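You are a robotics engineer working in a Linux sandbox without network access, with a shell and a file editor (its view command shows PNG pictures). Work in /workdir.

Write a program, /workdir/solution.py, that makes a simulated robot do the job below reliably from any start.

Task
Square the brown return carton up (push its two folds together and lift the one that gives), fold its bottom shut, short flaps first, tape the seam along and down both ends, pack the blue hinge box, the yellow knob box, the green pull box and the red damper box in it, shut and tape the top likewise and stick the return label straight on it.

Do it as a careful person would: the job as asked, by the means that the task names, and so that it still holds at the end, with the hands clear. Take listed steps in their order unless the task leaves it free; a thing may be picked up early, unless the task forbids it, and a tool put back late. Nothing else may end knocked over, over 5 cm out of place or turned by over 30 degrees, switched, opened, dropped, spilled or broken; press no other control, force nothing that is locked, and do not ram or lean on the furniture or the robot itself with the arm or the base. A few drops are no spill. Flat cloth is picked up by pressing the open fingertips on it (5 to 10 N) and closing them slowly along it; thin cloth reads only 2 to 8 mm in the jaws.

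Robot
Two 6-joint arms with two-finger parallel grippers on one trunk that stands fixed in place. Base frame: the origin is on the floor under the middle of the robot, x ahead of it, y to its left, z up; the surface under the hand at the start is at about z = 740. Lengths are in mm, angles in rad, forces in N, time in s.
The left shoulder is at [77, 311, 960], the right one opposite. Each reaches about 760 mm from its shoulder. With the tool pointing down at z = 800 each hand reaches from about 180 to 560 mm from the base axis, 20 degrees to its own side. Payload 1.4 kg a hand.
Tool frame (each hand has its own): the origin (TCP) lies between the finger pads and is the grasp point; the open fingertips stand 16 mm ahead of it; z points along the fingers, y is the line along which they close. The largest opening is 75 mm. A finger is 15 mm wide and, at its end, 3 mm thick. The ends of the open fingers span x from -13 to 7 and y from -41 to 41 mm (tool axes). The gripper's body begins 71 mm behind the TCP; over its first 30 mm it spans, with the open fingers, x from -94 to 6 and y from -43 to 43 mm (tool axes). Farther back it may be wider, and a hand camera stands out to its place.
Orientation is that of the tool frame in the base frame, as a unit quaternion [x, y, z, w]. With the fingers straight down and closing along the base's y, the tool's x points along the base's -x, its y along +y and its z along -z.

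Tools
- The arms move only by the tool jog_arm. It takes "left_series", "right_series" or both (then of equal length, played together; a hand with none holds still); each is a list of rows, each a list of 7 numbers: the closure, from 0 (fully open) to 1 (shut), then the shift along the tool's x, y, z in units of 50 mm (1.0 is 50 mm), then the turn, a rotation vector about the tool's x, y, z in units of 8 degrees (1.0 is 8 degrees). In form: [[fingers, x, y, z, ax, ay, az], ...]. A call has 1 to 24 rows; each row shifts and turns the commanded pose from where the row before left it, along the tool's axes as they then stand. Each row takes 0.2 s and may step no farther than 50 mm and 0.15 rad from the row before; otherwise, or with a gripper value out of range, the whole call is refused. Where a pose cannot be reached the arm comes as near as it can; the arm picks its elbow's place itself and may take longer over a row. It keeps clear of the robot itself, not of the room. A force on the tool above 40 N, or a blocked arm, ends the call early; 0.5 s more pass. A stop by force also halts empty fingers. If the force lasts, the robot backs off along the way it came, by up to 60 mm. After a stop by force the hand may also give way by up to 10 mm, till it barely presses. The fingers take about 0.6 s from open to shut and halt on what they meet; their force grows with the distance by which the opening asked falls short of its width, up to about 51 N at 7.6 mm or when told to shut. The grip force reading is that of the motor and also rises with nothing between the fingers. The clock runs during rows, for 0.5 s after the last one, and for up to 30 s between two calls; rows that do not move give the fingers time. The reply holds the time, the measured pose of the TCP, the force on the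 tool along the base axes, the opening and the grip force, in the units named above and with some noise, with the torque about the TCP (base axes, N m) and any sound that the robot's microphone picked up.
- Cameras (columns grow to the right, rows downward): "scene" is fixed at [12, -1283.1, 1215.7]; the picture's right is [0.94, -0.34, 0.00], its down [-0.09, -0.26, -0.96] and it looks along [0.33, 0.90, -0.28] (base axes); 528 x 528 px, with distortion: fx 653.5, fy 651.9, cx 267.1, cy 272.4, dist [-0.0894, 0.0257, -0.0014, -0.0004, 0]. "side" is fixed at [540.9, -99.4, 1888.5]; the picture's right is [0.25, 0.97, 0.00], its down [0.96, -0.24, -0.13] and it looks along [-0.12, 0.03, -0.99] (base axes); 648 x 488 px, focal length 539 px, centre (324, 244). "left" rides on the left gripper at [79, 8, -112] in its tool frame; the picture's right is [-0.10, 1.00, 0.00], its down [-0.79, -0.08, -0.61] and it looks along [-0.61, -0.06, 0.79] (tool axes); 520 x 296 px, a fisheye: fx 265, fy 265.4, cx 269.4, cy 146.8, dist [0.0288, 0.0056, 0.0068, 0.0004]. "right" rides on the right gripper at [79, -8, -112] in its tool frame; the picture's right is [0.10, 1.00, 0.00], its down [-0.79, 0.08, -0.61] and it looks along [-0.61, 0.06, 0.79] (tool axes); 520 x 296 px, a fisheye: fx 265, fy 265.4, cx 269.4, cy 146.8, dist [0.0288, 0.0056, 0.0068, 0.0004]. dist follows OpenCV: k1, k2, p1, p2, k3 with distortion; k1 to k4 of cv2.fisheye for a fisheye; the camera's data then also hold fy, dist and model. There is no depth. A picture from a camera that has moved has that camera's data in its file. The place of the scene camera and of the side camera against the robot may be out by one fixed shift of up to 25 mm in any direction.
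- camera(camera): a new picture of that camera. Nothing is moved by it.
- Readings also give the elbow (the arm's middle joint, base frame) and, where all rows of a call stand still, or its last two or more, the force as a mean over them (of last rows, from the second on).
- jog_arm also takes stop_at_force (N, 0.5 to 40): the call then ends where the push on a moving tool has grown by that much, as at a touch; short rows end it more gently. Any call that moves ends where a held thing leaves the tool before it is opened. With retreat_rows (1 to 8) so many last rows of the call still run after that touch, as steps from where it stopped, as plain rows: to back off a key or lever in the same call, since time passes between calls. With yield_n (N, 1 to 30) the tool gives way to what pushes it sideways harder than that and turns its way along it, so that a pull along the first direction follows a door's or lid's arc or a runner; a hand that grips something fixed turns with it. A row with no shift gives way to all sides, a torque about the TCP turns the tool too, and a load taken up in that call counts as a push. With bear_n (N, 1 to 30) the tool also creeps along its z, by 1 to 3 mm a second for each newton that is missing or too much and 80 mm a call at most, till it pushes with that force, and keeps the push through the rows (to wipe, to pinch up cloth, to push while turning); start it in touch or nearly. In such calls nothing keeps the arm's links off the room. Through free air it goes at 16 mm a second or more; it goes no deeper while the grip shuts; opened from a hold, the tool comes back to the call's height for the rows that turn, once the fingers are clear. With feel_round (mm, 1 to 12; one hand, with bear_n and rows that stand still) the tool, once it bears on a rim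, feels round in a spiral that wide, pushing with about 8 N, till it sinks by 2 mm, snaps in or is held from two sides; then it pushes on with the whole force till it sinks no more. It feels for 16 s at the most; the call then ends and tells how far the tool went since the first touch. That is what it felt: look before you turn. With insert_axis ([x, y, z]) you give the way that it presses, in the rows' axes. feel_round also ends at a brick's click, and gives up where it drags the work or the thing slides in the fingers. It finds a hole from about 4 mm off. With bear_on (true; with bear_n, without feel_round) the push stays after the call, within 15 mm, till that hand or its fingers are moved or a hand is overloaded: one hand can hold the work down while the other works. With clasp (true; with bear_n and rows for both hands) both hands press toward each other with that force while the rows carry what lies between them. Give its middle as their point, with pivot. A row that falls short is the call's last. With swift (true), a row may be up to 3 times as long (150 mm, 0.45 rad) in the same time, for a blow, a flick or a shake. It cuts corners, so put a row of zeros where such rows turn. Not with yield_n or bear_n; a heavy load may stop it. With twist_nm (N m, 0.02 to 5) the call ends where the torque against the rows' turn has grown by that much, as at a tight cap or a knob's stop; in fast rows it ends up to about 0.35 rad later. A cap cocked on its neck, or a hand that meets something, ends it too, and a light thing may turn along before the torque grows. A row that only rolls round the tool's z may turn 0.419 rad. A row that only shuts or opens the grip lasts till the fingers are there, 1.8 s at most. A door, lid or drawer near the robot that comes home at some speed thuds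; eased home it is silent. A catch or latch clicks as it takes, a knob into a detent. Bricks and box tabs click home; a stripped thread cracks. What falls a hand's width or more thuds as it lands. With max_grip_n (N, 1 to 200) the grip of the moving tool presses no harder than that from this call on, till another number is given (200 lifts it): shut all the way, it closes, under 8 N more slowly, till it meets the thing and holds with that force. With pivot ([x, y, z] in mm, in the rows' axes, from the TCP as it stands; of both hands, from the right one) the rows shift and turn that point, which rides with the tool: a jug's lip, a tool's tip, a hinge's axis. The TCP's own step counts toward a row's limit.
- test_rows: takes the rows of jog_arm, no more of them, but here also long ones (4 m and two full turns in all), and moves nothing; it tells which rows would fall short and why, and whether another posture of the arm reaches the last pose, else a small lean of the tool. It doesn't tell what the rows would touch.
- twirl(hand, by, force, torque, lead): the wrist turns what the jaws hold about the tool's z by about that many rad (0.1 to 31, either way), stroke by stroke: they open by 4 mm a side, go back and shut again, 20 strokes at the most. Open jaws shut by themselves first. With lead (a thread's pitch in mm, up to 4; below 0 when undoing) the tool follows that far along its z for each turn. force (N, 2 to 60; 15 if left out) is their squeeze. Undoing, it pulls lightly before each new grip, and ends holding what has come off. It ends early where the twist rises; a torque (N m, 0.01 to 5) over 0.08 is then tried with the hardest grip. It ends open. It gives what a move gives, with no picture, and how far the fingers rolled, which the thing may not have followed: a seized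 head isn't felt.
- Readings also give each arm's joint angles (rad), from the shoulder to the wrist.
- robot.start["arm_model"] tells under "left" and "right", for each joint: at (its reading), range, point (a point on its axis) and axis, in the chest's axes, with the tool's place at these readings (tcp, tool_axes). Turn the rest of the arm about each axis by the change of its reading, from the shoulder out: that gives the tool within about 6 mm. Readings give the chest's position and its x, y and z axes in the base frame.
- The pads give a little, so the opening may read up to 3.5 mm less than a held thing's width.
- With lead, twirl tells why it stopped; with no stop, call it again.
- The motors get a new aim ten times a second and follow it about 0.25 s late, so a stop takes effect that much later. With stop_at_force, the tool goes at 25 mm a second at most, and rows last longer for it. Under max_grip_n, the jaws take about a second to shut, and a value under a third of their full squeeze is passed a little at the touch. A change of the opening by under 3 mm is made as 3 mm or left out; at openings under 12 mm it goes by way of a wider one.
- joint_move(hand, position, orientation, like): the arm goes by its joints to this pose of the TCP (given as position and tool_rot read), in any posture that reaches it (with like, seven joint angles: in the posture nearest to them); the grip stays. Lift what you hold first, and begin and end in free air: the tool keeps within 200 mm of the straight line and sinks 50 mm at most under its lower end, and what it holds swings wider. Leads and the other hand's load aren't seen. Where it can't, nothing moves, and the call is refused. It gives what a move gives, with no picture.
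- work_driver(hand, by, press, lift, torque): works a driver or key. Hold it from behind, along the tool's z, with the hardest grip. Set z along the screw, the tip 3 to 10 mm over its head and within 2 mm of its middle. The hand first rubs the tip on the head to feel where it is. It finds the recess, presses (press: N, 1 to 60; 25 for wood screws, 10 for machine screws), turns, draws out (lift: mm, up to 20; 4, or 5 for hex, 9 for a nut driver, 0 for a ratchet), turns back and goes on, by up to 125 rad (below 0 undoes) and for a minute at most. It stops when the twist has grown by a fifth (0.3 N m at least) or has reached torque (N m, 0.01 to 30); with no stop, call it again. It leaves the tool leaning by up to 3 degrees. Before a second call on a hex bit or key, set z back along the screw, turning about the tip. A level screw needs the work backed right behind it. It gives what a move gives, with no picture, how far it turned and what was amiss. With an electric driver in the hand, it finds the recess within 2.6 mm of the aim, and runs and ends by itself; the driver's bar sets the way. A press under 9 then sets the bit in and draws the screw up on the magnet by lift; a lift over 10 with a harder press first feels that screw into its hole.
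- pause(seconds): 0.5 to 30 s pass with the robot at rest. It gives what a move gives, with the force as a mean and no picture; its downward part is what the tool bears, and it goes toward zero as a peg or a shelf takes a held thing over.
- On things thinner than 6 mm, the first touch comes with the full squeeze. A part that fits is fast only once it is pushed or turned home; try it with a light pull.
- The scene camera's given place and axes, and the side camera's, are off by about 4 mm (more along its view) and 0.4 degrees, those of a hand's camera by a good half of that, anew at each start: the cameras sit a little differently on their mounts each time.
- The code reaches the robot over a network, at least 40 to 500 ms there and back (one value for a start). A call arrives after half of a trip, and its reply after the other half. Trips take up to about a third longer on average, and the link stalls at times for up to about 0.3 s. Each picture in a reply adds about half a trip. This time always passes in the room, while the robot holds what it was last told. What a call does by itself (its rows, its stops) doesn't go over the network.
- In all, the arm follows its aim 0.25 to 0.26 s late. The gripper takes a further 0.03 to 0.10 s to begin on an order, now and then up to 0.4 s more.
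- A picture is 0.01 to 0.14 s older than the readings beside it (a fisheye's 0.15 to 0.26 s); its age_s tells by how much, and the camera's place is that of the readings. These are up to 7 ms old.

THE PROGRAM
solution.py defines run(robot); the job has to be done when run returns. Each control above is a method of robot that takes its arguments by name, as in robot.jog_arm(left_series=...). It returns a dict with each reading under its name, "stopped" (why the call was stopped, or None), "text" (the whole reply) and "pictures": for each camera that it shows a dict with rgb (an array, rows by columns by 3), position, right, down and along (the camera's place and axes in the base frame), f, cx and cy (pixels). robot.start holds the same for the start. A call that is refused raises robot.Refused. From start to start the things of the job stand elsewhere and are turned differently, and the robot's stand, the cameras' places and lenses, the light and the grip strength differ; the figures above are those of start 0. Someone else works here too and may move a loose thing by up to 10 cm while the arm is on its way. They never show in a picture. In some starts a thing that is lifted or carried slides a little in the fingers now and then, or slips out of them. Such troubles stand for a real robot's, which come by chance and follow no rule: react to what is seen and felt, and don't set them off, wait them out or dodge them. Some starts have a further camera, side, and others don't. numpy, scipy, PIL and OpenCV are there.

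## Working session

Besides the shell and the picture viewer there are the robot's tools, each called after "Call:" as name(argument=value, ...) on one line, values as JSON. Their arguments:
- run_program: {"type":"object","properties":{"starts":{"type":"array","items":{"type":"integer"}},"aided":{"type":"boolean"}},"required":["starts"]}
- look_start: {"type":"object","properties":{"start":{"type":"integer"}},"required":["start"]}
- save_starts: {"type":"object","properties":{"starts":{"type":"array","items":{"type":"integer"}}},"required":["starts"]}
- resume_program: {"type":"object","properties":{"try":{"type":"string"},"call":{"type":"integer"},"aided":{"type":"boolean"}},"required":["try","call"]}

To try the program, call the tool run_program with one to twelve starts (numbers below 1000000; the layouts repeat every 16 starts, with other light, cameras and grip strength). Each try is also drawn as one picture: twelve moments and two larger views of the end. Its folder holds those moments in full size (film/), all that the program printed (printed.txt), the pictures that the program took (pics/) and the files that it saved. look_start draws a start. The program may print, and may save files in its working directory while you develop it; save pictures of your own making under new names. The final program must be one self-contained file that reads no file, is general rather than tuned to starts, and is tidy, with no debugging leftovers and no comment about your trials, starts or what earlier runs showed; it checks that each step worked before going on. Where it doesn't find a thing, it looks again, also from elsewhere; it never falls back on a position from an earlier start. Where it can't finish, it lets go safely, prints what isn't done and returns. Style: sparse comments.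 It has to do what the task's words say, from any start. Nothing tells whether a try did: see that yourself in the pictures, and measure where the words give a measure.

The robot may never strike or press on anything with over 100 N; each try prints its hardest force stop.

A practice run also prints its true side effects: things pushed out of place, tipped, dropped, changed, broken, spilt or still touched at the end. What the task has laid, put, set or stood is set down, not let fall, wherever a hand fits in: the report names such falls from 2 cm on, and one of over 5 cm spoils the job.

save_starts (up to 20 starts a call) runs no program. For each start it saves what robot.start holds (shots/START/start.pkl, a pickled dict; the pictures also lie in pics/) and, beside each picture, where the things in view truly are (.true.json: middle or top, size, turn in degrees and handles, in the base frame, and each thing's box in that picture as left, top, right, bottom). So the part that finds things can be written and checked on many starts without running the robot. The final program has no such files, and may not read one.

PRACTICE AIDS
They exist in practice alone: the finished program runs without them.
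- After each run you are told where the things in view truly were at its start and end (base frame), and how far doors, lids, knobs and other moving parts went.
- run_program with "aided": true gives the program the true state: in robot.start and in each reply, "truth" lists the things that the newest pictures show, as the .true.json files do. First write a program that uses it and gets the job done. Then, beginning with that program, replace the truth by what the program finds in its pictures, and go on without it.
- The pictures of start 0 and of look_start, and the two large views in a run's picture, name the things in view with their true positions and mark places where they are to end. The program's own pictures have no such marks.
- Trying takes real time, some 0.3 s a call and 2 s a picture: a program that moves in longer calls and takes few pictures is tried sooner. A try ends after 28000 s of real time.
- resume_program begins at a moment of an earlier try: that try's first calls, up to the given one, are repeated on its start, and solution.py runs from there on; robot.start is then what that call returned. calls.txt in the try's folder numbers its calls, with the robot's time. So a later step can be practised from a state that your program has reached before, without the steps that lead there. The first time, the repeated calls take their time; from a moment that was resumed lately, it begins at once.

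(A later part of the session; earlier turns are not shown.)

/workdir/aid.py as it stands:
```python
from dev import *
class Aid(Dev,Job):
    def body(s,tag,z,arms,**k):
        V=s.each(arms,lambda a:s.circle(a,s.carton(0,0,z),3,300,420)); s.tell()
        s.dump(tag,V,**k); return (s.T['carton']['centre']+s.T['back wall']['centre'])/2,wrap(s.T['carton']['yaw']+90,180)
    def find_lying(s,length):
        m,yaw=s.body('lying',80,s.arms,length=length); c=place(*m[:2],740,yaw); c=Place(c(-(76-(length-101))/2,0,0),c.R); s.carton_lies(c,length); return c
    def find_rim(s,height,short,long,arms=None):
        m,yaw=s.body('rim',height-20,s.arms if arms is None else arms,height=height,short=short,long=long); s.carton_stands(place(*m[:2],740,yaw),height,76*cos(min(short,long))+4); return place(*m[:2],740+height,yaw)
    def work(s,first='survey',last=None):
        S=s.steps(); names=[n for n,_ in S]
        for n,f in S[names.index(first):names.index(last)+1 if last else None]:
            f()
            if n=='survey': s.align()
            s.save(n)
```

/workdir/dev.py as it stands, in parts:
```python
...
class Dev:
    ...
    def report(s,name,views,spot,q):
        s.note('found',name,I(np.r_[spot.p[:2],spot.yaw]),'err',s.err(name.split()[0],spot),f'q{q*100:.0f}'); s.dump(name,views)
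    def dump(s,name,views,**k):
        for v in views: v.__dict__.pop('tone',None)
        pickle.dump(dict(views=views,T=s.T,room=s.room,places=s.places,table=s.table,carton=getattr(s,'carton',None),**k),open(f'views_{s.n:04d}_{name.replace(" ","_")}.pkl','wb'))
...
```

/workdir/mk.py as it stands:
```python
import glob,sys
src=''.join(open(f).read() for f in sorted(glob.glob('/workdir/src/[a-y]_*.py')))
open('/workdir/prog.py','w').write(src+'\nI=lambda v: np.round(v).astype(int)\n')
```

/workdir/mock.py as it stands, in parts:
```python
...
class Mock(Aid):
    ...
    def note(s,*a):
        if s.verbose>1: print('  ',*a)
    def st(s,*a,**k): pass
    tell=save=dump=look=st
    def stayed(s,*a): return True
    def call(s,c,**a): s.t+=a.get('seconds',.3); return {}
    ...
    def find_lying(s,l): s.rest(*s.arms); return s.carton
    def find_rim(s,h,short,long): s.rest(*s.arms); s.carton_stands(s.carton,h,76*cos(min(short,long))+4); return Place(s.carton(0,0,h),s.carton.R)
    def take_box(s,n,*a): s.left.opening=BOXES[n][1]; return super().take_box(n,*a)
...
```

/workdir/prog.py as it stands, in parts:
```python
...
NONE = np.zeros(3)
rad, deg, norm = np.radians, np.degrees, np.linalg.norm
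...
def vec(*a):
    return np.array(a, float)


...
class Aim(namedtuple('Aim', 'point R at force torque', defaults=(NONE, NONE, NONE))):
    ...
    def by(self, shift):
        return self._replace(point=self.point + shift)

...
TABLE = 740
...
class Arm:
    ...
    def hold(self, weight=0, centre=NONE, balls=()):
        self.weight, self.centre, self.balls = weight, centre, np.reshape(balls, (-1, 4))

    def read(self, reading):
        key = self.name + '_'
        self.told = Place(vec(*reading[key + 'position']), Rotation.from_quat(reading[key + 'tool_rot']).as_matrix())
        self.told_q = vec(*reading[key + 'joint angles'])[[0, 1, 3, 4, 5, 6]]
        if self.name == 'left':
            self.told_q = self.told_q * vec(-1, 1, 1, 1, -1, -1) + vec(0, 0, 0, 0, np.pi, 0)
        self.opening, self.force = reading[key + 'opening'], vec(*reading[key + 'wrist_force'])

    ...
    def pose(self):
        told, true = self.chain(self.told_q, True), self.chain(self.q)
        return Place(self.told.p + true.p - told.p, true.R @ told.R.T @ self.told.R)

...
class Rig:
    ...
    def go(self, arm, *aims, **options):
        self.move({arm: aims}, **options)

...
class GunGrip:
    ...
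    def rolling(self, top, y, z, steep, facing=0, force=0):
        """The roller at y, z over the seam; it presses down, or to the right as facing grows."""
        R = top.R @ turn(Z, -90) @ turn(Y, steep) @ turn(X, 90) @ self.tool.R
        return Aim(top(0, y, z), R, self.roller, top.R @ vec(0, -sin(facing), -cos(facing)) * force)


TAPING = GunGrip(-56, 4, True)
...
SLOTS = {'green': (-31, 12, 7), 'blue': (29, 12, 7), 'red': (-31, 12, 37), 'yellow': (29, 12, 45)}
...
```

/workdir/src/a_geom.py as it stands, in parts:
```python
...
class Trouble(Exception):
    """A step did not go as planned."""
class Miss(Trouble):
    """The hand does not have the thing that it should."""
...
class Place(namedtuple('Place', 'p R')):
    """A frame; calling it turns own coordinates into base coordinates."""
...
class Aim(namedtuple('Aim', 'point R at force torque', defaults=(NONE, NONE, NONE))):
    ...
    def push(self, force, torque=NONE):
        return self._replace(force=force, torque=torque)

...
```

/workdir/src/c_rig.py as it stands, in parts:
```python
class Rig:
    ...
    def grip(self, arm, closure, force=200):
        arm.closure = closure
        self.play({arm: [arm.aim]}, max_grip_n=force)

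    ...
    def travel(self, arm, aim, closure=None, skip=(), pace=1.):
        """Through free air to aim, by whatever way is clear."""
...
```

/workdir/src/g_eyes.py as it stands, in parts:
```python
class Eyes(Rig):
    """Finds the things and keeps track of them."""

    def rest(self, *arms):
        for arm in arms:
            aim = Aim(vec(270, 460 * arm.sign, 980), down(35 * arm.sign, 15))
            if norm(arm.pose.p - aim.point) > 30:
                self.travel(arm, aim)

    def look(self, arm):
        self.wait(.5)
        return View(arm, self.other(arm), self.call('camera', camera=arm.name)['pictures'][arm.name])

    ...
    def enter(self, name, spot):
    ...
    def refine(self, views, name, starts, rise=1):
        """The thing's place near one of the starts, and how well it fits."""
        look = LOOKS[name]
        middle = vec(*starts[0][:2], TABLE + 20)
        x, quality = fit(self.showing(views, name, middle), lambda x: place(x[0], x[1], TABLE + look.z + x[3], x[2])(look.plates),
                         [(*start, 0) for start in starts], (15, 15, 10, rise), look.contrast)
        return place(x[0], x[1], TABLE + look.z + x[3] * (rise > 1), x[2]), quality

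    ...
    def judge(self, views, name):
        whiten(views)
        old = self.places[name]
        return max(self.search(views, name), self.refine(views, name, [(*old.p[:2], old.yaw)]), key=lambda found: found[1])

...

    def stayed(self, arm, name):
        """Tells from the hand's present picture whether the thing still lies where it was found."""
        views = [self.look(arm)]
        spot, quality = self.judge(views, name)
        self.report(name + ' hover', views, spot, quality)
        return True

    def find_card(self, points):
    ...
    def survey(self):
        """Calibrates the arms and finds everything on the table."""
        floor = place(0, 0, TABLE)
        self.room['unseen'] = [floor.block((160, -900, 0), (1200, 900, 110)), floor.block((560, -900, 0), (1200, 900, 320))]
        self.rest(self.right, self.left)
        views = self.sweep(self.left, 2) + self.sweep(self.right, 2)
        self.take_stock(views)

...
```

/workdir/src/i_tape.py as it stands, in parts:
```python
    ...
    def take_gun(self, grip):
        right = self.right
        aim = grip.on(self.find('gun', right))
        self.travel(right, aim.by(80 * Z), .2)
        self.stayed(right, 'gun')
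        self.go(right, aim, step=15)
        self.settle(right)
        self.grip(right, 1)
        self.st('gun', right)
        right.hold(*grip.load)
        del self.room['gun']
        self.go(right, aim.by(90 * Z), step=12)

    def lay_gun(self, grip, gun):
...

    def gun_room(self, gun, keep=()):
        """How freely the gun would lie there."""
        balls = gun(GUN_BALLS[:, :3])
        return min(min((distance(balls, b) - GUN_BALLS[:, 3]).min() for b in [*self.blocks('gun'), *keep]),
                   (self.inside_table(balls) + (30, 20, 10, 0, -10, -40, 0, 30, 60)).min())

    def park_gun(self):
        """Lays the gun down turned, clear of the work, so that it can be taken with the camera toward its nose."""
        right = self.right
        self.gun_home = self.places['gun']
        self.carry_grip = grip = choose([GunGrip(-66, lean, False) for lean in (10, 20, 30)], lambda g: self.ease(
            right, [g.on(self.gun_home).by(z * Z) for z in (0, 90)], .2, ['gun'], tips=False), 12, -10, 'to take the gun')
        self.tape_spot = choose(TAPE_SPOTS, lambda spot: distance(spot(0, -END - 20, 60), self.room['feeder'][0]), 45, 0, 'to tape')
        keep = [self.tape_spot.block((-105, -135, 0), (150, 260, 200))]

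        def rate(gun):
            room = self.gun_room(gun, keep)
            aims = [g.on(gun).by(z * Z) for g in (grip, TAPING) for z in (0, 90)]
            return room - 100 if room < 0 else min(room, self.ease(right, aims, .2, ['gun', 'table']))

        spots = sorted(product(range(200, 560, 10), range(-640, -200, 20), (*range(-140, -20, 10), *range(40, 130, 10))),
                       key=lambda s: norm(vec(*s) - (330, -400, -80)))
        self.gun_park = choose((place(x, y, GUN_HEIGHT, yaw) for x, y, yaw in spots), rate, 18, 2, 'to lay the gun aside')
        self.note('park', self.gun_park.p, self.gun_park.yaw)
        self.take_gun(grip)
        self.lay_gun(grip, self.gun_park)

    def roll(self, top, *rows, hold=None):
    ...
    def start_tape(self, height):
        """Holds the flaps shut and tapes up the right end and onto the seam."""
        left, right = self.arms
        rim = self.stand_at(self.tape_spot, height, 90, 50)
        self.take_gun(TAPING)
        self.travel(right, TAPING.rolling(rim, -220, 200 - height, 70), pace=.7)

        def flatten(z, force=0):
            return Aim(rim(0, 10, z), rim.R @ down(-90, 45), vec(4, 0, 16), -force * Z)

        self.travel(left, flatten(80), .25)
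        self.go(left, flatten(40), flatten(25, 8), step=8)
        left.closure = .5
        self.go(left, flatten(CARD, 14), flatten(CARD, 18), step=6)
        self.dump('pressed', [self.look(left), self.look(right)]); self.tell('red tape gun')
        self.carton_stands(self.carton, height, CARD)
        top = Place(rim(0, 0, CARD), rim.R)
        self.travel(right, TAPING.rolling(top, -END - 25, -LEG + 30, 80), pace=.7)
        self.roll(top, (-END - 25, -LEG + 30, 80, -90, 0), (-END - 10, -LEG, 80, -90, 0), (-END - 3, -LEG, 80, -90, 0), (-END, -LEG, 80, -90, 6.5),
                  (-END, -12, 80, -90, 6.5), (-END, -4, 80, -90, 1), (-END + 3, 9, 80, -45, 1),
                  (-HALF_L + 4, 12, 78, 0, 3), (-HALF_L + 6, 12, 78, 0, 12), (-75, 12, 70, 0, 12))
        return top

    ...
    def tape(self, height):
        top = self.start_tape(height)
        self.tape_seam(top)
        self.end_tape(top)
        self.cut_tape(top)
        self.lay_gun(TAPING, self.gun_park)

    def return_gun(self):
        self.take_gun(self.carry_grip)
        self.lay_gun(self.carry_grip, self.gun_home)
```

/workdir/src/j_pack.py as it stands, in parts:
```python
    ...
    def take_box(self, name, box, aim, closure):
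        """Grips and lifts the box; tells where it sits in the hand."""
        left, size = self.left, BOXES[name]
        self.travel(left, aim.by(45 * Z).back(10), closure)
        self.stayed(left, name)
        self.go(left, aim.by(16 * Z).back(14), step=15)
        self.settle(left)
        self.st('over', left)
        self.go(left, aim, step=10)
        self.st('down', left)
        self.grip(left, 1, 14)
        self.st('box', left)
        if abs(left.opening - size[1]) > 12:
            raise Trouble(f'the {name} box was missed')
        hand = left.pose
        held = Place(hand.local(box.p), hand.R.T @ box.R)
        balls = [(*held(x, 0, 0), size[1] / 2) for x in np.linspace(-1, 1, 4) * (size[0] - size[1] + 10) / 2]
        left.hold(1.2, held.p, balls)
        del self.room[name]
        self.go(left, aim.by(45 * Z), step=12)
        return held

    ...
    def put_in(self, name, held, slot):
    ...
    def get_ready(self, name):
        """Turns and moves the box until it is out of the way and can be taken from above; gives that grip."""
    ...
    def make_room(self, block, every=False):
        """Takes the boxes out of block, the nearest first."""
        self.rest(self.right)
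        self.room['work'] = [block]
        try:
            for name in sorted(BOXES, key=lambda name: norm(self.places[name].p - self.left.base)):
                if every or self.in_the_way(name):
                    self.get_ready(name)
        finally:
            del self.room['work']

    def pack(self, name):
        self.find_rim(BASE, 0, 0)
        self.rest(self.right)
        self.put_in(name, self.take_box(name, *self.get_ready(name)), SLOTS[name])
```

```bash
cd /workdir && python3 - <<'E'
import re
def sub(f,a,b,n=1):
    s=open(f).read(); assert s.count(a)>=1,(f,a); open(f,'w').write(s.replace(a,b,n))
sub('src/g_eyes.py','''    def stayed(self, arm, name):
        """Tells from the hand's present picture whether the thing still lies where it was found."""
        views = [self.look(arm)]
        spot, quality = self.judge(views, name)
        self.report(name + ' hover', views, spot, quality)
        return True
''','''    def check_stayed(self, arm, name):
        """Checks in the hand's present picture that the thing lies where it was found, unless that was found twice."""
        old, views = self.places[name], [self.look(arm)]
        spot, quality = self.refine(views, name, [(*old.p[:2], old.yaw)])
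        self.report(name + ' hover', views, spot, quality)
        if (quality < .4 or norm(spot.p - old.p) > 10) and norm(old.p - self.doubted) > 6:
            self.doubted = old.p
            raise Miss(f'the {name} has moved')

    def handle(self, arm, name, work):
        """Does the work, and begins it anew whenever the thing is missed or slips away."""
        for _ in range(6):
            try:
                return work()
            except Miss as miss:
                self.note('MISS', miss)
                if name not in self.room:
                    old = self.places[name]
                    self.enter(name, Place(vec(*arm.pose(arm.centre)[:2], old.p[2]), old.R))
                arm.hold()
                self.grip(arm, 0)
                self.go(arm, arm.aim.push(NONE).by(max(TABLE + 110 - arm.aim.point[2], 0) * Z), step=20)
        raise Trouble(f'the {name} cannot be kept in the hand')
''')
sub('src/g_eyes.py','''keeps track of them."""
''','''keeps track of them."""

    doubted = NONE
''')
sub('src/i_tape.py',"self.stayed(right, 'gun')","self.check_stayed(right, 'gun')")
sub('src/j_pack.py',"self.stayed(left, name)","self.check_stayed(left, name)")
sub('src/j_pack.py',"raise Trouble(f'the {name} box was missed')","raise Miss(f'the {name} box was missed')")
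sub('src/i_tape.py','''        self.st('gun', right)
''','''        self.st('gun', right)
        if abs(right.opening - 22) > 5:
            raise Miss('the gun was missed')
        self.dump('held', [self.look(right)])
''')
sub('src/i_tape.py','''    def gun_room(''','''    def move_gun(self, gun):
        def work():
            self.take_gun(self.carry_grip)
            self.lay_gun(self.carry_grip, gun)
        self.handle(self.right, 'gun', work)

    def gun_room(''')
sub('src/i_tape.py','''        self.take_gun(grip)
        self.lay_gun(grip, self.gun_park)
''','''        self.move_gun(self.gun_park)
''')
sub('src/i_tape.py','''        self.take_gun(self.carry_grip)
        self.lay_gun(self.carry_grip, self.gun_home)
''','''        self.move_gun(self.gun_home)
''')
sub('src/i_tape.py','''        self.take_gun(TAPING)
        self.travel(right, TAPING.rolling(rim, -220, 200 - height, 70), pace=.7)
''','''
        def raise_gun():
            self.take_gun(TAPING)
            self.travel(right, TAPING.rolling(rim, -220, 200 - height, 70), pace=.7)
            self.dump('held', [self.look(right)])

        self.handle(right, 'gun', raise_gun)
''')
sub('src/i_tape.py','''        self.lay_gun(TAPING, self.gun_park)
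''','''        self.dump('held', [self.look(self.right)])
        self.handle(self.right, 'gun', lambda: 'gun' in self.room or self.lay_gun(TAPING, self.gun_park))
''')
sub('src/j_pack.py','''                    self.get_ready(name)
''','''                    self.handle(self.left, name, lambda: self.get_ready(name))
''')
sub('src/j_pack.py','''        self.put_in(name, self.take_box(name, *self.get_ready(name)), SLOTS[name])''','''        self.handle(self.left, name, lambda: self.put_in(name, self.take_box(name, *self.get_ready(name)), SLOTS[name]))''')
sub('mock.py','def stayed(s,*a): return True','def check_stayed(s,*a): pass\n    def take_gun(s,g): s.right.opening=22; super().take_gun(g)')
sub('mock.py','def find_rim(s,h,short,long):','def find_rim(s,h,short,long,*a):')
E
python3 mk.py; rm -f runs/079*/ck_survey.pkl v/ck*.pkl; ls runs/077*/survey.pkl | wc -l; time ./mm parked ready 8 9 10 11 12 13 14 15
```

```text
8
layout 8
Traceback (most recent call last):
 File "/workdir/mock.py", line 54, in <module>
 print('layout',lay); m=Mock(lay); m.verbose=int(os.environ.get('V',1))
 ~~~~^^^^^
 File "/workdir/mock.py", line 10, in __init__
 arms,V,T,s0=pickle.load(open(f'runs/077_start{lay+16}/survey.pkl','rb'))
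 ~~~~^^^^^^^^^^^^^^^^^^^^^^^^^^^^^^^^^^^^^^^^^^^
FileNotFoundError: [Errno 2] No such file or directory: 'runs/077_start24/survey.pkl'
layout 9
layout 10
Traceback (most recent call last):
 File "/workdir/mock.py", line 54, in <module>
 print('layout',lay); m=Mock(lay); m.verbose=int(os.environ.get('V',1))
 ~~~~^^^^^
 File "/workdir/mock.py", line 10, in __init__
 arms,V,T,s0=pickle.load(open(f'runs/077_start{lay+16}/survey.pkl','rb'))
 ~~~~^^^^^^^^^^^^^^^^^^^^^^^^^^^^^^^^^^^^^^^^^^^
FileNotFoundError: [Errno 2] No such file or directory: 'runs/077_start26/survey.pkl'
layout 11
Traceback (most recent call last):
 File "/workdir/mock.py", line 54, in <module>
 print('layout',lay); m=Mock(lay); m.verbose=int(os.environ.get('V',1))
 ~~~~^^^^^
 File "/workdir/mock.py", line 10, in __init__
 arms,V,T,s0=pickle.load(open(f'runs/077_start{lay+16}/survey.pkl','rb'))
 ~~~~^^^^^^^^^^^^^^^^^^^^^^^^^^^^^^^^^^^^^^^^^^^
FileNotFoundError: [Errno 2] No such file or directory: 'runs/077_start27/survey.pkl'
layout 12
Traceback (most recent call last):
 File "/workdir/mock.py", line 54, in <module>
 print('layout',lay); m=Mock(lay); m.verbose=int(os.environ.get('V',1))
 ~~~~^^^^^
 File "/workdir/mock.py", line 10, in __init__
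 arms,V,T,s0=pickle.load(open(f'runs/077_start{lay+16}/survey.pkl','rb'))
 ~~~~^^^^^^^^^^^^^^^^^^^^^^^^^^^^^^^^^^^^^^^^^^^
FileNotFoundError: [Errno 2] No such file or directory: 'runs/077_start28/survey.pkl'
layout 13
Traceback (most recent call last):
 File "/workdir/mock.py", line 54, in <module>
 print('layout',lay); m=Mock(lay); m.verbose=int(os.environ.get('V',1))
 ~~~~^^^^^
 File "/workdir/mock.py", line 10, in __init__
 arms,V,T,s0=pickle.load(open(f'runs/077_start{lay+16}/survey.pkl','rb'))
 ~~~~^^^^^^^^^^^^^^^^^^^^^^^^^^^^^^^^^^^^^^^^^^^
FileNotFoundError: [Errno 2] No such file or directory: 'runs/077_start29/survey.pkl'
layout 14
Traceback (most recent call last):
 File "/workdir/mock.py", line 54, in <module>
 print('layout',lay); m=Mock(lay); m.verbose=int(os.environ.get('V',1))
 ~~~~^^^^^
 File "/workdir/mock.py", line 10, in __init__
 arms,V,T,s0=pickle.load(open(f'runs/077_start{lay+16}/survey.pkl','rb'))
 ~~~~^^^^^^^^^^^^^^^^^^^^^^^^^^^^^^^^^^^^^^^^^^^
FileNotFoundError: [Errno 2] No such file or directory: 'runs/077_start30/survey.pkl'
layout 15
Traceback (most recent call last):
 File "/workdir/mock.py", line 54, in <module>
 print('layout',lay); m=Mock(lay); m.verbose=int(os.environ.get('V',1))
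 ~~~~^^^^^
 File "/workdir/mock.py", line 10, in __init__
 arms,V,T,s0=pickle.load(open(f'runs/077_start{lay+16}/survey.pkl','rb'))
 ~~~~^^^^^^^^^^^^^^^^^^^^^^^^^^^^^^^^^^^^^^^^^^^
FileNotFoundError: [Errno 2] No such file or directory: 'runs/077_start31/survey.pkl'
real	0m2.483s
user	0m4.082s
sys	0m0.431s
```

```bash
cd /workdir && sed -i 's/^        self.take_stock(views)$/        self.take_stock(views)\n        self.dump("survey", views)/' src/g_eyes.py && python3 mk.py && cat solution.py && df -h /workdir | tail -1 && du -sh runs
```

```text
import sys; sys.path.insert(0,'/workdir')
from aid import *
def main(b): b.take(b.robot.start); b.work()
def run(robot): guard(Aid(robot),main)
/dev/vda        252G  5.0G   77G   7% /
2.3G	runs
```

Call:
run_program(starts=[24,26,28,29,30,31], aided=true)

```text
start 24: the program ran to its end; ended at 246 s after 154 calls; force stops 0; side effects: none; picture: runs/080_start24/film.png
truly, at the start (base frame, mm): brown return carton middle [334.0, 90.0, 742.0], turned -95.0 degrees; blue hinge box middle [233.0, 290.0, 759.0], turned 31.0 degrees; brown return carton inside top [289.0, 93.0, 818.0], turned -95.0 degrees; yellow knob box middle [366.0, 355.0, 759.0], turned 124.0 degrees; green pull box middle [541.0, 288.0, 755.0], turned 21.0 degrees; red damper box middle [639.0, 393.0, 754.0], turned -53.0 degrees; return label middle [466.0, -446.0, 815.0], turned -100.0 degrees; brown return carton back bottom flap middle [233.0, -52.0, 751.0], turned to 0.0 degrees (shut 90.0, open 0.0); brown return carton back wall middle [321.0, -60.0, 751.0], turned to 178.0 degrees (shut 90.0, open 0.0); brown return carton back top flap middle [410.0, -67.0, 751.0], turned to 0.0 degrees (shut 90.0, open 0.0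); brown return carton left bottom flap middle [252.0, 132.0, 748.0], turned to 0.0 degrees (shut 90.0, open 0.0); brown return carton front bottom flap middle [245.0, 97.0, 742.0], turned to 0.0 degrees (shut 90.0, open 0.0); brown return carton left wall middle [337.0, 125.0, 748.0], turned to 2.0 degrees (shut 90.0, open 0.0); brown return carton front top flap middle [422.0, 82.0, 742.0], turned to 0.0 degrees (shut 90.0, open 0.0); brown return carton left top flap middle [421.0, 117.0, 748.0], turned to 0.0 degrees (shut 90.0, open 0.0); red tape gun middle [411.0, -288.0, 769.0], turned -2.0 degrees
truly, at the end (base frame, mm): brown return carton middle [334.0, 90.0, 742.0], turned -95.0 degrees; blue hinge box middle [233.0, 290.0, 759.0], turned 31.0 degrees; brown return carton inside top [289.0, 93.0, 818.0], turned -95.0 degrees; yellow knob box middle [366.0, 355.0, 759.0], turned 124.0 degrees; green pull box middle [541.0, 288.0, 755.0], turned 21.0 degrees; red damper box middle [639.0, 393.0, 754.0], turned -53.0 degrees; return label middle [466.0, -446.0, 815.0], turned -100.0 degrees; brown return carton right wall middle [318.0, -95.0, 744.0], turned to 2.0 degrees (shut 90.0, open 0.0); brown return carton right top flap middle [403.0, -102.0, 744.0], turned to -0.0 degrees (shut 90.0, open 0.0); brown return carton back wall middle [321.0, -60.0, 751.0], turned to 178.0 degrees (shut 90.0, open 0.0); brown return carton right bottom flap middle [234.0, -88.0, 744.0], turned to -0.0 degrees (shut 90.0, open 0.0); brown return carton back top flap middle [410.0, -67.0, 751.0], turned to 0.0 degrees (shut 90.0, open 0.0); brown return carton back bottom flap middle [233.0, -52.0, 751.0], turned to 0.0 degrees (shut 90.0, open 0.0); red tape gun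 middle [324.0, -407.0, 769.0], turned -81.0 degrees; brown return carton front top flap middle [422.0, 82.0, 742.0], turned to 0.0 degrees (shut 90.0, open 0.0); brown return carton front bottom flap middle [245.0, 97.0, 742.0], turned to 0.0 degrees (shut 90.0, open 0.0)
truly, parts that move: brown return carton back bottom flap turns from 90 (shut) to 0 (open) degrees: 0 at the start, 0 to 0 on the way, 0 at the end; brown return carton back wall turns from 90 (shut) to 0 (open) degrees: 178 at the start, 178 to 178 on the way, 178 at the end; brown return carton back top flap turns from 90 (shut) to 0 (open) degrees: 0 at the start, 0 to 0 on the way, 0 at the end; brown return carton left bottom flap turns from 90 (shut) to 0 (open) degrees: 0 at the start, 0 to 0 on the way, 0 at the end; brown return carton front bottom flap turns from 90 (shut) to 0 (open) degrees: 0 at the start, 0 to 0 on the way, 0 at the end; brown return carton left wall turns from 90 (shut) to 0 (open) degrees: 2 at the start, 2 to 2 on the way, 2 at the end; brown return carton front top flap turns from 90 (shut) to 0 (open) degrees: 0 at the start, 0 to 0 on the way, 0 at the end; brown return carton left top flap turns from 90 (shut) to 0 (open) degrees: 0 at the start, 0 to 0 on the way, 0 at the end

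start 26: the program ran to its end; ended at 365 s after 242 calls; force stops 0; side effects: none; picture: runs/080_start26/film.png
truly, at the start (base frame, mm): brown return carton middle [416.0, 11.0, 742.0], turned -95.0 degrees; blue hinge box middle [383.0, 306.0, 759.0], turned 113.0 degrees; brown return carton inside top [371.0, 15.0, 818.0], turned -95.0 degrees; yellow knob box middle [424.0, 434.0, 759.0], turned 30.0 degrees; green pull box middle [517.0, 305.0, 755.0], turned 124.0 degrees; red damper box middle [265.0, 289.0, 754.0], turned 118.0 degrees; return label middle [461.0, -487.0, 815.0], turned -78.0 degrees; label feeder middle [486.0, -481.0, 777.0], turned -78.0 degrees; red tape gun middle [470.0, -325.0, 769.0], turned 0.0 degrees; brown return carton right bottom flap middle [314.0, -165.0, 744.0], turned to -0.0 degrees (shut 90.0, open 0.0); brown return carton right wall middle [399.0, -173.0, 744.0], turned to 2.0 degrees (shut 90.0, open 0.0); brown return carton back bottom flap middle [314.0, -130.0, 751.0], turned to 0.0 degrees (shut 90.0, open 0.0); brown return carton back wall middle [402.0, -138.0, 751.0], turned to 178.0 degrees (shut 90.0, open 0.0); brown return carton back top flap middle [491.0, -146.0, 751.0], turned to 0.0 degrees (shut 90.0, open 0.0)
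truly, at the end (base frame, mm): brown return carton middle [416.0, 11.0, 742.0], turned -95.0 degrees; blue hinge box middle [298.0, 466.0, 759.0], turned 35.0 degrees; brown return carton inside top [371.0, 15.0, 818.0], turned -95.0 degrees; yellow knob box middle [433.0, 474.0, 759.0], turned 25.0 degrees; green pull box middle [517.0, 305.0, 755.0], turned 124.0 degrees; red damper box middle [265.0, 289.0, 754.0], turned 118.0 degrees; return label middle [461.0, -487.0, 815.0], turned -78.0 degrees; red tape gun middle [299.0, -415.0, 769.0], turned -80.0 degrees; label feeder middle [486.0, -481.0, 777.0], turned -78.0 degrees; brown return carton right bottom flap middle [314.0, -165.0, 744.0], turned to -0.0 degrees (shut 90.0, open 0.0); brown return carton right wall middle [399.0, -173.0, 744.0], turned to 2.0 degrees (shut 90.0, open 0.0); brown return carton back bottom flap middle [314.0, -130.0, 751.0], turned to 0.0 degrees (shut 90.0, open 0.0); brown return carton left wall middle [419.0, 46.0, 748.0], turned to 2.0 degrees (shut 90.0, open 0.0); brown return carton back wall middle [402.0, -138.0, 751.0], turned to 178.0 degrees (shut 90.0, open 0.0); brown return carton left bottom flap middle [334.0, 54.0, 748.0], turned to 0.0 degrees (shut 90.0, open 0.0); brown return carton right top flap middle [483.0, -181.0, 744.0], turned to -0.0 degrees (shut 90.0, open 0.0)
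truly, parts that move: brown return carton right bottom flap turns from 90 (shut) to 0 (open) degrees: -0 at the start, -0 to -0 on the way, -0 at the end; brown return carton right wall turns from 90 (shut) to 0 (open) degrees: 2 at the start, 2 to 2 on the way, 2 at the end; brown return carton back bottom flap turns from 90 (shut) to 0 (open) degrees: 0 at the start, 0 to 0 on the way, 0 at the end; brown return carton back wall turns from 90 (shut) to 0 (open) degrees: 178 at the start, 178 to 178 on the way, 178 at the end; brown return carton back top flap turns from 90 (shut) to 0 (open) degrees: 0 at the start, 0 to 0 on the way, 0 at the end; brown return carton left bottom flap turns from 90 (shut) to 0 (open) degrees: 0 at the start, 0 to 0 on the way, 0 at the end; brown return carton front bottom flap turns from 90 (shut) to 0 (open) degrees: 0 at the start, 0 to 0 on the way, 0 at the end; brown return carton left wall turns from 90 (shut) to 0 (open) degrees: 2 at the start, 2 to 2 on the way, 2 at the end

start 28: the program ran to its end; ended at 695 s after 347 calls; force stops 0; side effects: none; picture: runs/080_start28/film.png
truly, at the start (base frame, mm): blue hinge box middle [457.0, 318.0, 759.0], turned 5.0 degrees; brown return carton inside top [386.0, 137.0, 818.0], turned -94.0 degrees; yellow knob box middle [555.0, 435.0, 759.0], turned 135.0 degrees; green pull box middle [685.0, 58.0, 755.0], turned -119.0 degrees; red damper box middle [673.0, 280.0, 754.0], turned -76.0 degrees; return label middle [547.0, -405.0, 815.0], turned -90.0 degrees; brown return carton left bottom flap middle [348.0, 175.0, 748.0], turned to 0.0 degrees (shut 90.0, open 0.0); brown return carton front bottom flap middle [341.0, 140.0, 742.0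], turned to 0.0 degrees (shut 90.0, open 0.0); brown return carton left wall middle [433.0, 168.0, 748.0], turned to 2.0 degrees (shut 90.0, open 0.0); brown return carton left top flap middle [517.0, 162.0, 748.0], turned to 0.0 degrees (shut 90.0, open 0.0); brown return carton front top flap middle [519.0, 126.0, 742.0], turned to 0.0 degrees (shut 90.0, open 0.0); brown return carton back bottom flap middle [330.0, -9.0, 751.0], turned to 0.0 degrees (shut 90.0, open 0.0); label feeder middle [573.0, -404.0, 777.0], turned -90.0 degrees; brown return carton back wall middle [418.0, -16.0, 751.0], turned to 178.0 degrees (shut 90.0, open 0.0); brown return carton right bottom flap middle [331.0, -45.0, 744.0], turned to -0.0 degrees (shut 90.0, open 0.0); brown return carton right wall middle [416.0, -51.0, 744.0], turned to 2.0 degrees (shut 90.0, open 0.0)
truly, at the end (base frame, mm): brown return carton middle [432.0, -131.0, 862.0], turned -60.0 degrees; blue hinge box middle [457.0, 318.0, 759.0], turned 5.0 degrees; brown return carton inside top [498.0, -93.0, 909.0], turned -60.0 degrees; yellow knob box middle [555.0, 435.0, 759.0], turned 135.0 degrees; green pull box middle [685.0, 58.0, 755.0], turned -119.0 degrees; red damper box middle [673.0, 280.0, 754.0], turned -76.0 degrees; return label middle [547.0, -405.0, 815.0], turned -90.0 degrees; brown return carton left wall middle [444.0, 1.0, 864.0], turned to 87.4 degrees (shut 90.0, open 0.0); brown return carton left top flap middle [447.0, 2.0, 780.0], turned to 1.1 degrees (shut 90.0, open 0.0); brown return carton left bottom flap middle [461.0, -33.0, 909.0], turned to 93.5 degrees (shut 90.0, open 0.0); brown return carton front bottom flap middle [439.0, -127.0, 950.0], turned to 15.2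 degrees (shut 90.0, open 0.0); brown return carton back wall middle [568.0, -60.0, 866.0], turned to 92.6 degrees (shut 90.0, open 0.0); brown return carton back top flap middle [570.0, -59.0, 778.0], turned to 1.2 degrees (shut 90.0, open 0.0); brown return carton front top flap middle [410.0, -144.0, 784.0], turned to -45.5 degrees (shut 90.0, open 0.0); brown return carton back bottom flap middle [555.0, -68.0, 952.0], turned to 20.6 degrees (shut 90.0, open 0.0); brown return carton right bottom flap middle [538.0, -159.0, 909.0], turned to 93.2 degrees (shut 90.0, open 0.0)
truly, parts that move: brown return carton left bottom flap turns from 90 (shut) to 0 (open) degrees: 0 at the start, 0 to 154.3 on the way, 93.5 at the end; brown return carton front bottom flap turns from 90 (shut) to 0 (open) degrees: 0 at the start, -1.1 to 50.1 on the way, 15.2 at the end; brown return carton left wall turns from 90 (shut) to 0 (open) degrees: 2 at the start, 2 to 135 on the way, 87.4 at the end; brown return carton left top flap turns from 90 (shut) to 0 (open) degrees: 0 at the start, 0 to 1.2 on the way, 1.1 at the end; brown return carton front top flap turns from 90 (shut) to 0 (open) degrees: 0 at the start, -79.9 to 2.8 on the way, -45.5 at the end; brown return carton back bottom flap turns from 90 (shut) to 0 (open) degrees: 0 at the start, -10.6 to 49.6 on the way, 20.6 at the end; brown return carton back wall turns from 90 (shut) to 0 (open) degrees: 178 at the start, 45 to 178 on the way, 92.6 at the end; brown return carton right bottom flap turns from 90 (shut) to 0 (open) degrees: -0 at the start, -0 to 153.8 on the way, 93.2 at the end

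start 29: the program ran to its end; ended at 608 s after 319 calls; force stops 0; side effects: return carton back bottom is still touched; return carton front bottom is still touched; picture: runs/080_start29/film.png
truly, at the start (base frame, mm): brown return carton middle [371.0, 115.0, 742.0], turned -94.0 degrees; blue hinge box middle [349.0, 321.0, 759.0], turned 55.0 degrees; brown return carton inside top [326.0, 119.0, 818.0], turned -94.0 degrees; yellow knob box middle [324.0, 516.0, 759.0], turned -161.0 degrees; green pull box middle [555.0, 361.0, 755.0], turned 11.0 degrees; red damper box middle [472.0, 525.0, 754.0], turned 67.0 degrees; return label middle [551.0, -436.0, 815.0], turned -65.0 degrees; brown return carton back bottom flap middle [271.0, -27.0, 751.0], turned to 0.0 degrees (shut 90.0, open 0.0); brown return carton right bottom flap middle [272.0, -63.0, 744.0], turned to -0.0 degrees (shut 90.0, open 0.0); brown return carton back wall middle [359.0, -34.0, 751.0], turned to 178.0 degrees (shut 90.0, open 0.0); brown return carton right wall middle [357.0, -69.0, 744.0], turned to 2.0 degrees (shut 90.0, open 0.0); brown return carton front bottom flap middle [282.0, 122.0, 742.0], turned to 0.0 degrees (shut 90.0, open 0.0); brown return carton left bottom flap middle [289.0, 157.0, 748.0], turned to 0.0 degrees (shut 90.0, open 0.0); brown return carton back top flap middle [448.0, -41.0, 751.0], turned to 0.0 degrees (shut 90.0, open 0.0); brown return carton left wall middle [373.0, 150.0, 748.0], turned to 2.0 degrees (shut 90.0, open 0.0); brown return carton right top flap middle [441.0, -76.0, 744.0], turned to -0.0 degrees (shut 90.0, open 0.0)
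truly, at the end (base frame, mm): brown return carton middle [443.0, -111.0, 846.0], turned -77.0 degrees; blue hinge box middle [349.0, 321.0, 759.0], turned 55.0 degrees; brown return carton inside top [489.0, -100.0, 922.0], turned -77.0 degrees; yellow knob box middle [324.0, 516.0, 759.0], turned -161.0 degrees; green pull box middle [555.0, 361.0, 755.0], turned 11.0 degrees; red damper box middle [472.0, 525.0, 754.0], turned 67.0 degrees; return label middle [551.0, -436.0, 815.0], turned -65.0 degrees; brown return carton front bottom flap middle [412.0, -118.0, 928.0], turned to 14.5 degrees (shut 90.0, open 0.0); brown return carton back bottom flap middle [524.0, -96.0, 986.0], turned to 24.1 degrees (shut 90.0, open 0.0); brown return carton left bottom flap middle [473.0, -30.0, 921.0], turned to 93.5 degrees (shut 90.0, open 0.0); brown return carton back wall middle [577.0, -84.0, 918.0], turned to 91.3 degrees (shut 90.0, open 0.0); brown return carton left wall middle [486.0, 12.0, 882.0], turned to 88.7 degrees (shut 90.0, open 0.0); brown return carton right bottom flap middle [506.0, -174.0, 922.0], turned to 93.0 degrees (shut 90.0, open 0.0); brown return carton front top flap middle [444.0, -111.0, 771.0], turned to -65.1 degrees (shut 90.0, open 0.0); brown return carton right wall middle [535.0, -207.0, 882.0], turned to 88.7 degrees (shut 90.0, open 0.0); brown return carton back top flap middle [617.0, -75.0, 839.0], turned to 1.1 degrees (shut 90.0, open 0.0)
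truly, parts that move: brown return carton back bottom flap turns from 90 (shut) to 0 (open) degrees: 0 at the start, -10.5 to 49.4 on the way, 24.1 at the end; brown return carton right bottom flap turns from 90 (shut) to 0 (open) degrees: -0 at the start, -0 to 153.5 on the way, 93 at the end; brown return carton back wall turns from 90 (shut) to 0 (open) degrees: 178 at the start, 47 to 178 on the way, 91.3 at the end; brown return carton right wall turns from 90 (shut) to 0 (open) degrees: 2 at the start, 2 to 133 on the way, 88.7 at the end; brown return carton front bottom flap turns from 90 (shut) to 0 (open) degrees: 0 at the start, -1.3 to 47.1 on the way, 14.5 at the end; brown return carton left bottom flap turns from 90 (shut) to 0 (open) degrees: 0 at the start, 0 to 154.2 on the way, 93.5 at the end; brown return carton back top flap turns from 90 (shut) to 0 (open) degrees: 0 at the start, -0.2 to 2.6 on the way, 1.1 at the end; brown return carton left wall turns from 90 (shut) to 0 (open) degrees: 2 at the start, 2 to 133 on the way, 88.7 at the end

start 30: the program ran to its end; ended at 369 s after 189 calls; force stops 1, the hardest at 40 N; side effects: none; picture: runs/080_start30/film.png
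truly, at the start (base frame, mm): brown return carton middle [460.0, 101.0, 742.0], turned -102.0 degrees; blue hinge box middle [371.0, 365.0, 759.0], turned -2.0 degrees; brown return carton inside top [416.0, 110.0, 818.0], turned -102.0 degrees; yellow knob box middle [491.0, 294.0, 759.0], turned 118.0 degrees; green pull box middle [617.0, 329.0, 755.0], turned -30.0 degrees; red damper box middle [679.0, 219.0, 754.0], turned 100.0 degrees; return label middle [680.0, -436.0, 815.0], turned -89.0 degrees; brown return carton back bottom flap middle [342.0, -27.0, 751.0], turned to 0.0 degrees (shut 90.0, open 0.0); brown return carton left bottom flap middle [384.0, 153.0, 748.0], turned to 0.0 degrees (shut 90.0, open 0.0); brown return carton back wall middle [429.0, -45.0, 751.0], turned to 178.0 degrees (shut 90.0, open 0.0); brown return carton front bottom flap middle [373.0, 120.0, 742.0], turned to 0.0 degrees (shut 90.0, open 0.0); brown return carton left wall middle [467.0, 136.0, 748.0], turned to 2.0 degrees (shut 90.0, open 0.0); brown return carton back top flap middle [516.0, -64.0, 751.0], turned to 0.0 degrees (shut 90.0, open 0.0); brown return carton left top flap middle [550.0, 118.0, 748.0], turned to 0.0 degrees (shut 90.0, open 0.0); brown return carton front top flap middle [547.0, 83.0, 742.0], turned to 0.0 degrees (shut 90.0, open 0.0); red tape gun middle [517.0, -265.0, 769.0], turned 4.0 degrees
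truly, at the end (base frame, mm): brown return carton middle [487.0, 79.0, 742.0], turned -96.0 degrees; blue hinge box middle [371.0, 365.0, 759.0], turned -2.0 degrees; brown return carton inside top [443.0, 84.0, 819.0], turned -96.0 degrees; yellow knob box middle [491.0, 294.0, 759.0], turned 118.0 degrees; green pull box middle [617.0, 329.0, 755.0], turned -30.0 degrees; red damper box middle [679.0, 219.0, 754.0], turned 100.0 degrees; return label middle [680.0, -436.0, 815.0], turned -89.0 degrees; brown return carton front bottom flap middle [399.0, 89.0, 742.0], turned to -0.0 degrees (shut 90.0, open 0.0); brown return carton left bottom flap middle [407.0, 123.0, 748.0], turned to 0.2 degrees (shut 90.0, open 0.0); brown return carton right bottom flap middle [384.0, -96.0, 744.0], turned to -0.0 degrees (shut 90.0, open 0.0); brown return carton back bottom flap middle [383.0, -60.0, 751.0], turned to 0.0 degrees (shut 90.0, open 0.0); brown return carton right wall middle [468.0, -105.0, 744.0], turned to 2.0 degrees (shut 90.0, open 0.0); brown return carton left wall middle [491.0, 114.0, 748.0], turned to 2.0 degrees (shut 90.0, open 0.0); brown return carton back wall middle [472.0, -70.0, 751.0], turned to 178.0 degrees (shut 90.0, open 0.0); brown return carton back top flap middle [560.0, -79.0, 751.0], turned to 0.0 degrees (shut 90.0, open 0.0); brown return carton left top flap middle [576.0, 106.0, 748.0], turned to 0.0 degrees (shut 90.0, open 0.0)
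truly, parts that move: brown return carton back bottom flap turns from 90 (shut) to 0 (open) degrees: 0 at the start, 0 to 0 on the way, 0 at the end; brown return carton left bottom flap turns from 90 (shut) to 0 (open) degrees: 0 at the start, 0 to 0.4 on the way, 0.2 at the end; brown return carton back wall turns from 90 (shut) to 0 (open) degrees: 178 at the start, 178 to 178 on the way, 178 at the end; brown return carton front bottom flap turns from 90 (shut) to 0 (open) degrees: 0 at the start, 0 to 0 on the way, -0 at the end; brown return carton left wall turns from 90 (shut) to 0 (open) degrees: 2 at the start, 2 to 2 on the way, 2 at the end; brown return carton back top flap turns from 90 (shut) to 0 (open) degrees: 0 at the start, 0 to 0 on the way, 0 at the end; brown return carton left top flap turns from 90 (shut) to 0 (open) degrees: 0 at the start, 0 to 0 on the way, 0 at the end; brown return carton front top flap turns from 90 (shut) to 0 (open) degrees: 0 at the start, 0 to 0 on the way, 0 at the end

start 31: the program ran to its end; ended at 736 s after 416 calls; force stops 0; side effects: rc gun is still touched; picture: runs/080_start31/film.png
truly, at the start (base frame, mm): blue hinge box middle [363.0, 513.0, 759.0], turned -101.0 degrees; brown return carton inside top [395.0, 160.0, 818.0], turned -90.0 degrees; yellow knob box middle [456.0, 558.0, 759.0], turned 101.0 degrees; green pull box middle [642.0, 350.0, 755.0], turned -172.0 degrees; red damper box middle [511.0, 418.0, 754.0], turned 86.0 degrees; return label middle [525.0, -355.0, 815.0], turned -90.0 degrees; brown return carton back bottom flap middle [351.0, 10.0, 751.0], turned to 0.0 degrees (shut 90.0, open 0.0); brown return carton left bottom flap middle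 [355.0, 195.0, 748.0], turned to 0.0 degrees (shut 90.0, open 0.0); brown return carton front bottom flap middle [351.0, 160.0, 742.0], turned to 0.0 degrees (shut 90.0, open 0.0); brown return carton back wall middle [440.0, 10.0, 751.0], turned to 178.0 degrees (shut 90.0, open 0.0); brown return carton left wall middle [440.0, 195.0, 748.0], turned to 2.0 degrees (shut 90.0, open 0.0); brown return carton back top flap middle [529.0, 10.0, 751.0], turned to 0.0 degrees (shut 90.0, open 0.0); brown return carton left top flap middle [525.0, 195.0, 748.0], turned to 0.0 degrees (shut 90.0, open 0.0); red tape gun middle [474.0, -206.0, 769.0], turned 10.0 degrees; brown return carton front top flap middle [529.0, 160.0, 742.0], turned to 0.0 degrees (shut 90.0, open 0.0)
truly, at the end (base frame, mm): brown return carton middle [389.0, -88.0, 862.0], turned -84.0 degrees; blue hinge box middle [363.0, 513.0, 759.0], turned -101.0 degrees; brown return carton inside top [464.0, -80.0, 909.0], turned -84.0 degrees; yellow knob box middle [456.0, 558.0, 759.0], turned 101.0 degrees; green pull box middle [642.0, 350.0, 755.0], turned -172.0 degrees; red damper box middle [511.0, 418.0, 754.0], turned 86.0 degrees; return label middle [525.0, -355.0, 815.0], turned -90.0 degrees; red tape gun middle [481.0, -302.0, 1070.0], turned -98.0 degrees; brown return carton right bottom flap middle [474.0, -156.0, 909.0], turned to 93.4 degrees (shut 90.0, open 0.0); brown return carton back bottom flap middle [525.0, -80.0, 952.0], turned to 22.4 degrees (shut 90.0, open 0.0); brown return carton front bottom flap middle [396.0, -87.0, 950.0], turned to 14.4 degrees (shut 90.0, open 0.0); brown return carton right wall middle [478.0, -194.0, 864.0], turned to 87.4 degrees (shut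 90.0, open 0.0); brown return carton back wall middle [542.0, -78.0, 866.0], turned to 92.6 degrees (shut 90.0, open 0.0); brown return carton left bottom flap middle [455.0, -10.0, 909.0], turned to 93.6 degrees (shut 90.0, open 0.0); label feeder middle [551.0, -355.0, 777.0], turned -90.0 degrees; brown return carton left wall middle [453.0, 28.0, 864.0], turned to 87.4 degrees (shut 90.0, open 0.0)
truly, parts that move: brown return carton back bottom flap turns from 90 (shut) to 0 (open) degrees: 0 at the start, -9.9 to 49.1 on the way, 22.4 at the end; brown return carton left bottom flap turns from 90 (shut) to 0 (open) degrees: 0 at the start, 0 to 154.6 on the way, 93.6 at the end; brown return carton front bottom flap turns from 90 (shut) to 0 (open) degrees: 0 at the start, -1.3 to 37.5 on the way, 14.4 at the end; brown return carton back wall turns from 90 (shut) to 0 (open) degrees: 178 at the start, 45.3 to 178 on the way, 92.6 at the end; brown return carton left wall turns from 90 (shut) to 0 (open) degrees: 2 at the start, 2 to 134.7 on the way, 87.4 at the end; brown return carton back top flap turns from 90 (shut) to 0 (open) degrees: 0 at the start, -1.4 to 3.2 on the way, 1 at the end; brown return carton left top flap turns from 90 (shut) to 0 (open) degrees: 0 at the start, -0.1 to 0.3 on the way, 0.2 at the end; brown return carton front top flap turns from 90 (shut) to 0 (open) degrees: 0 at the start, -78.5 to 2.6 on the way, -44.6 at the end
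```

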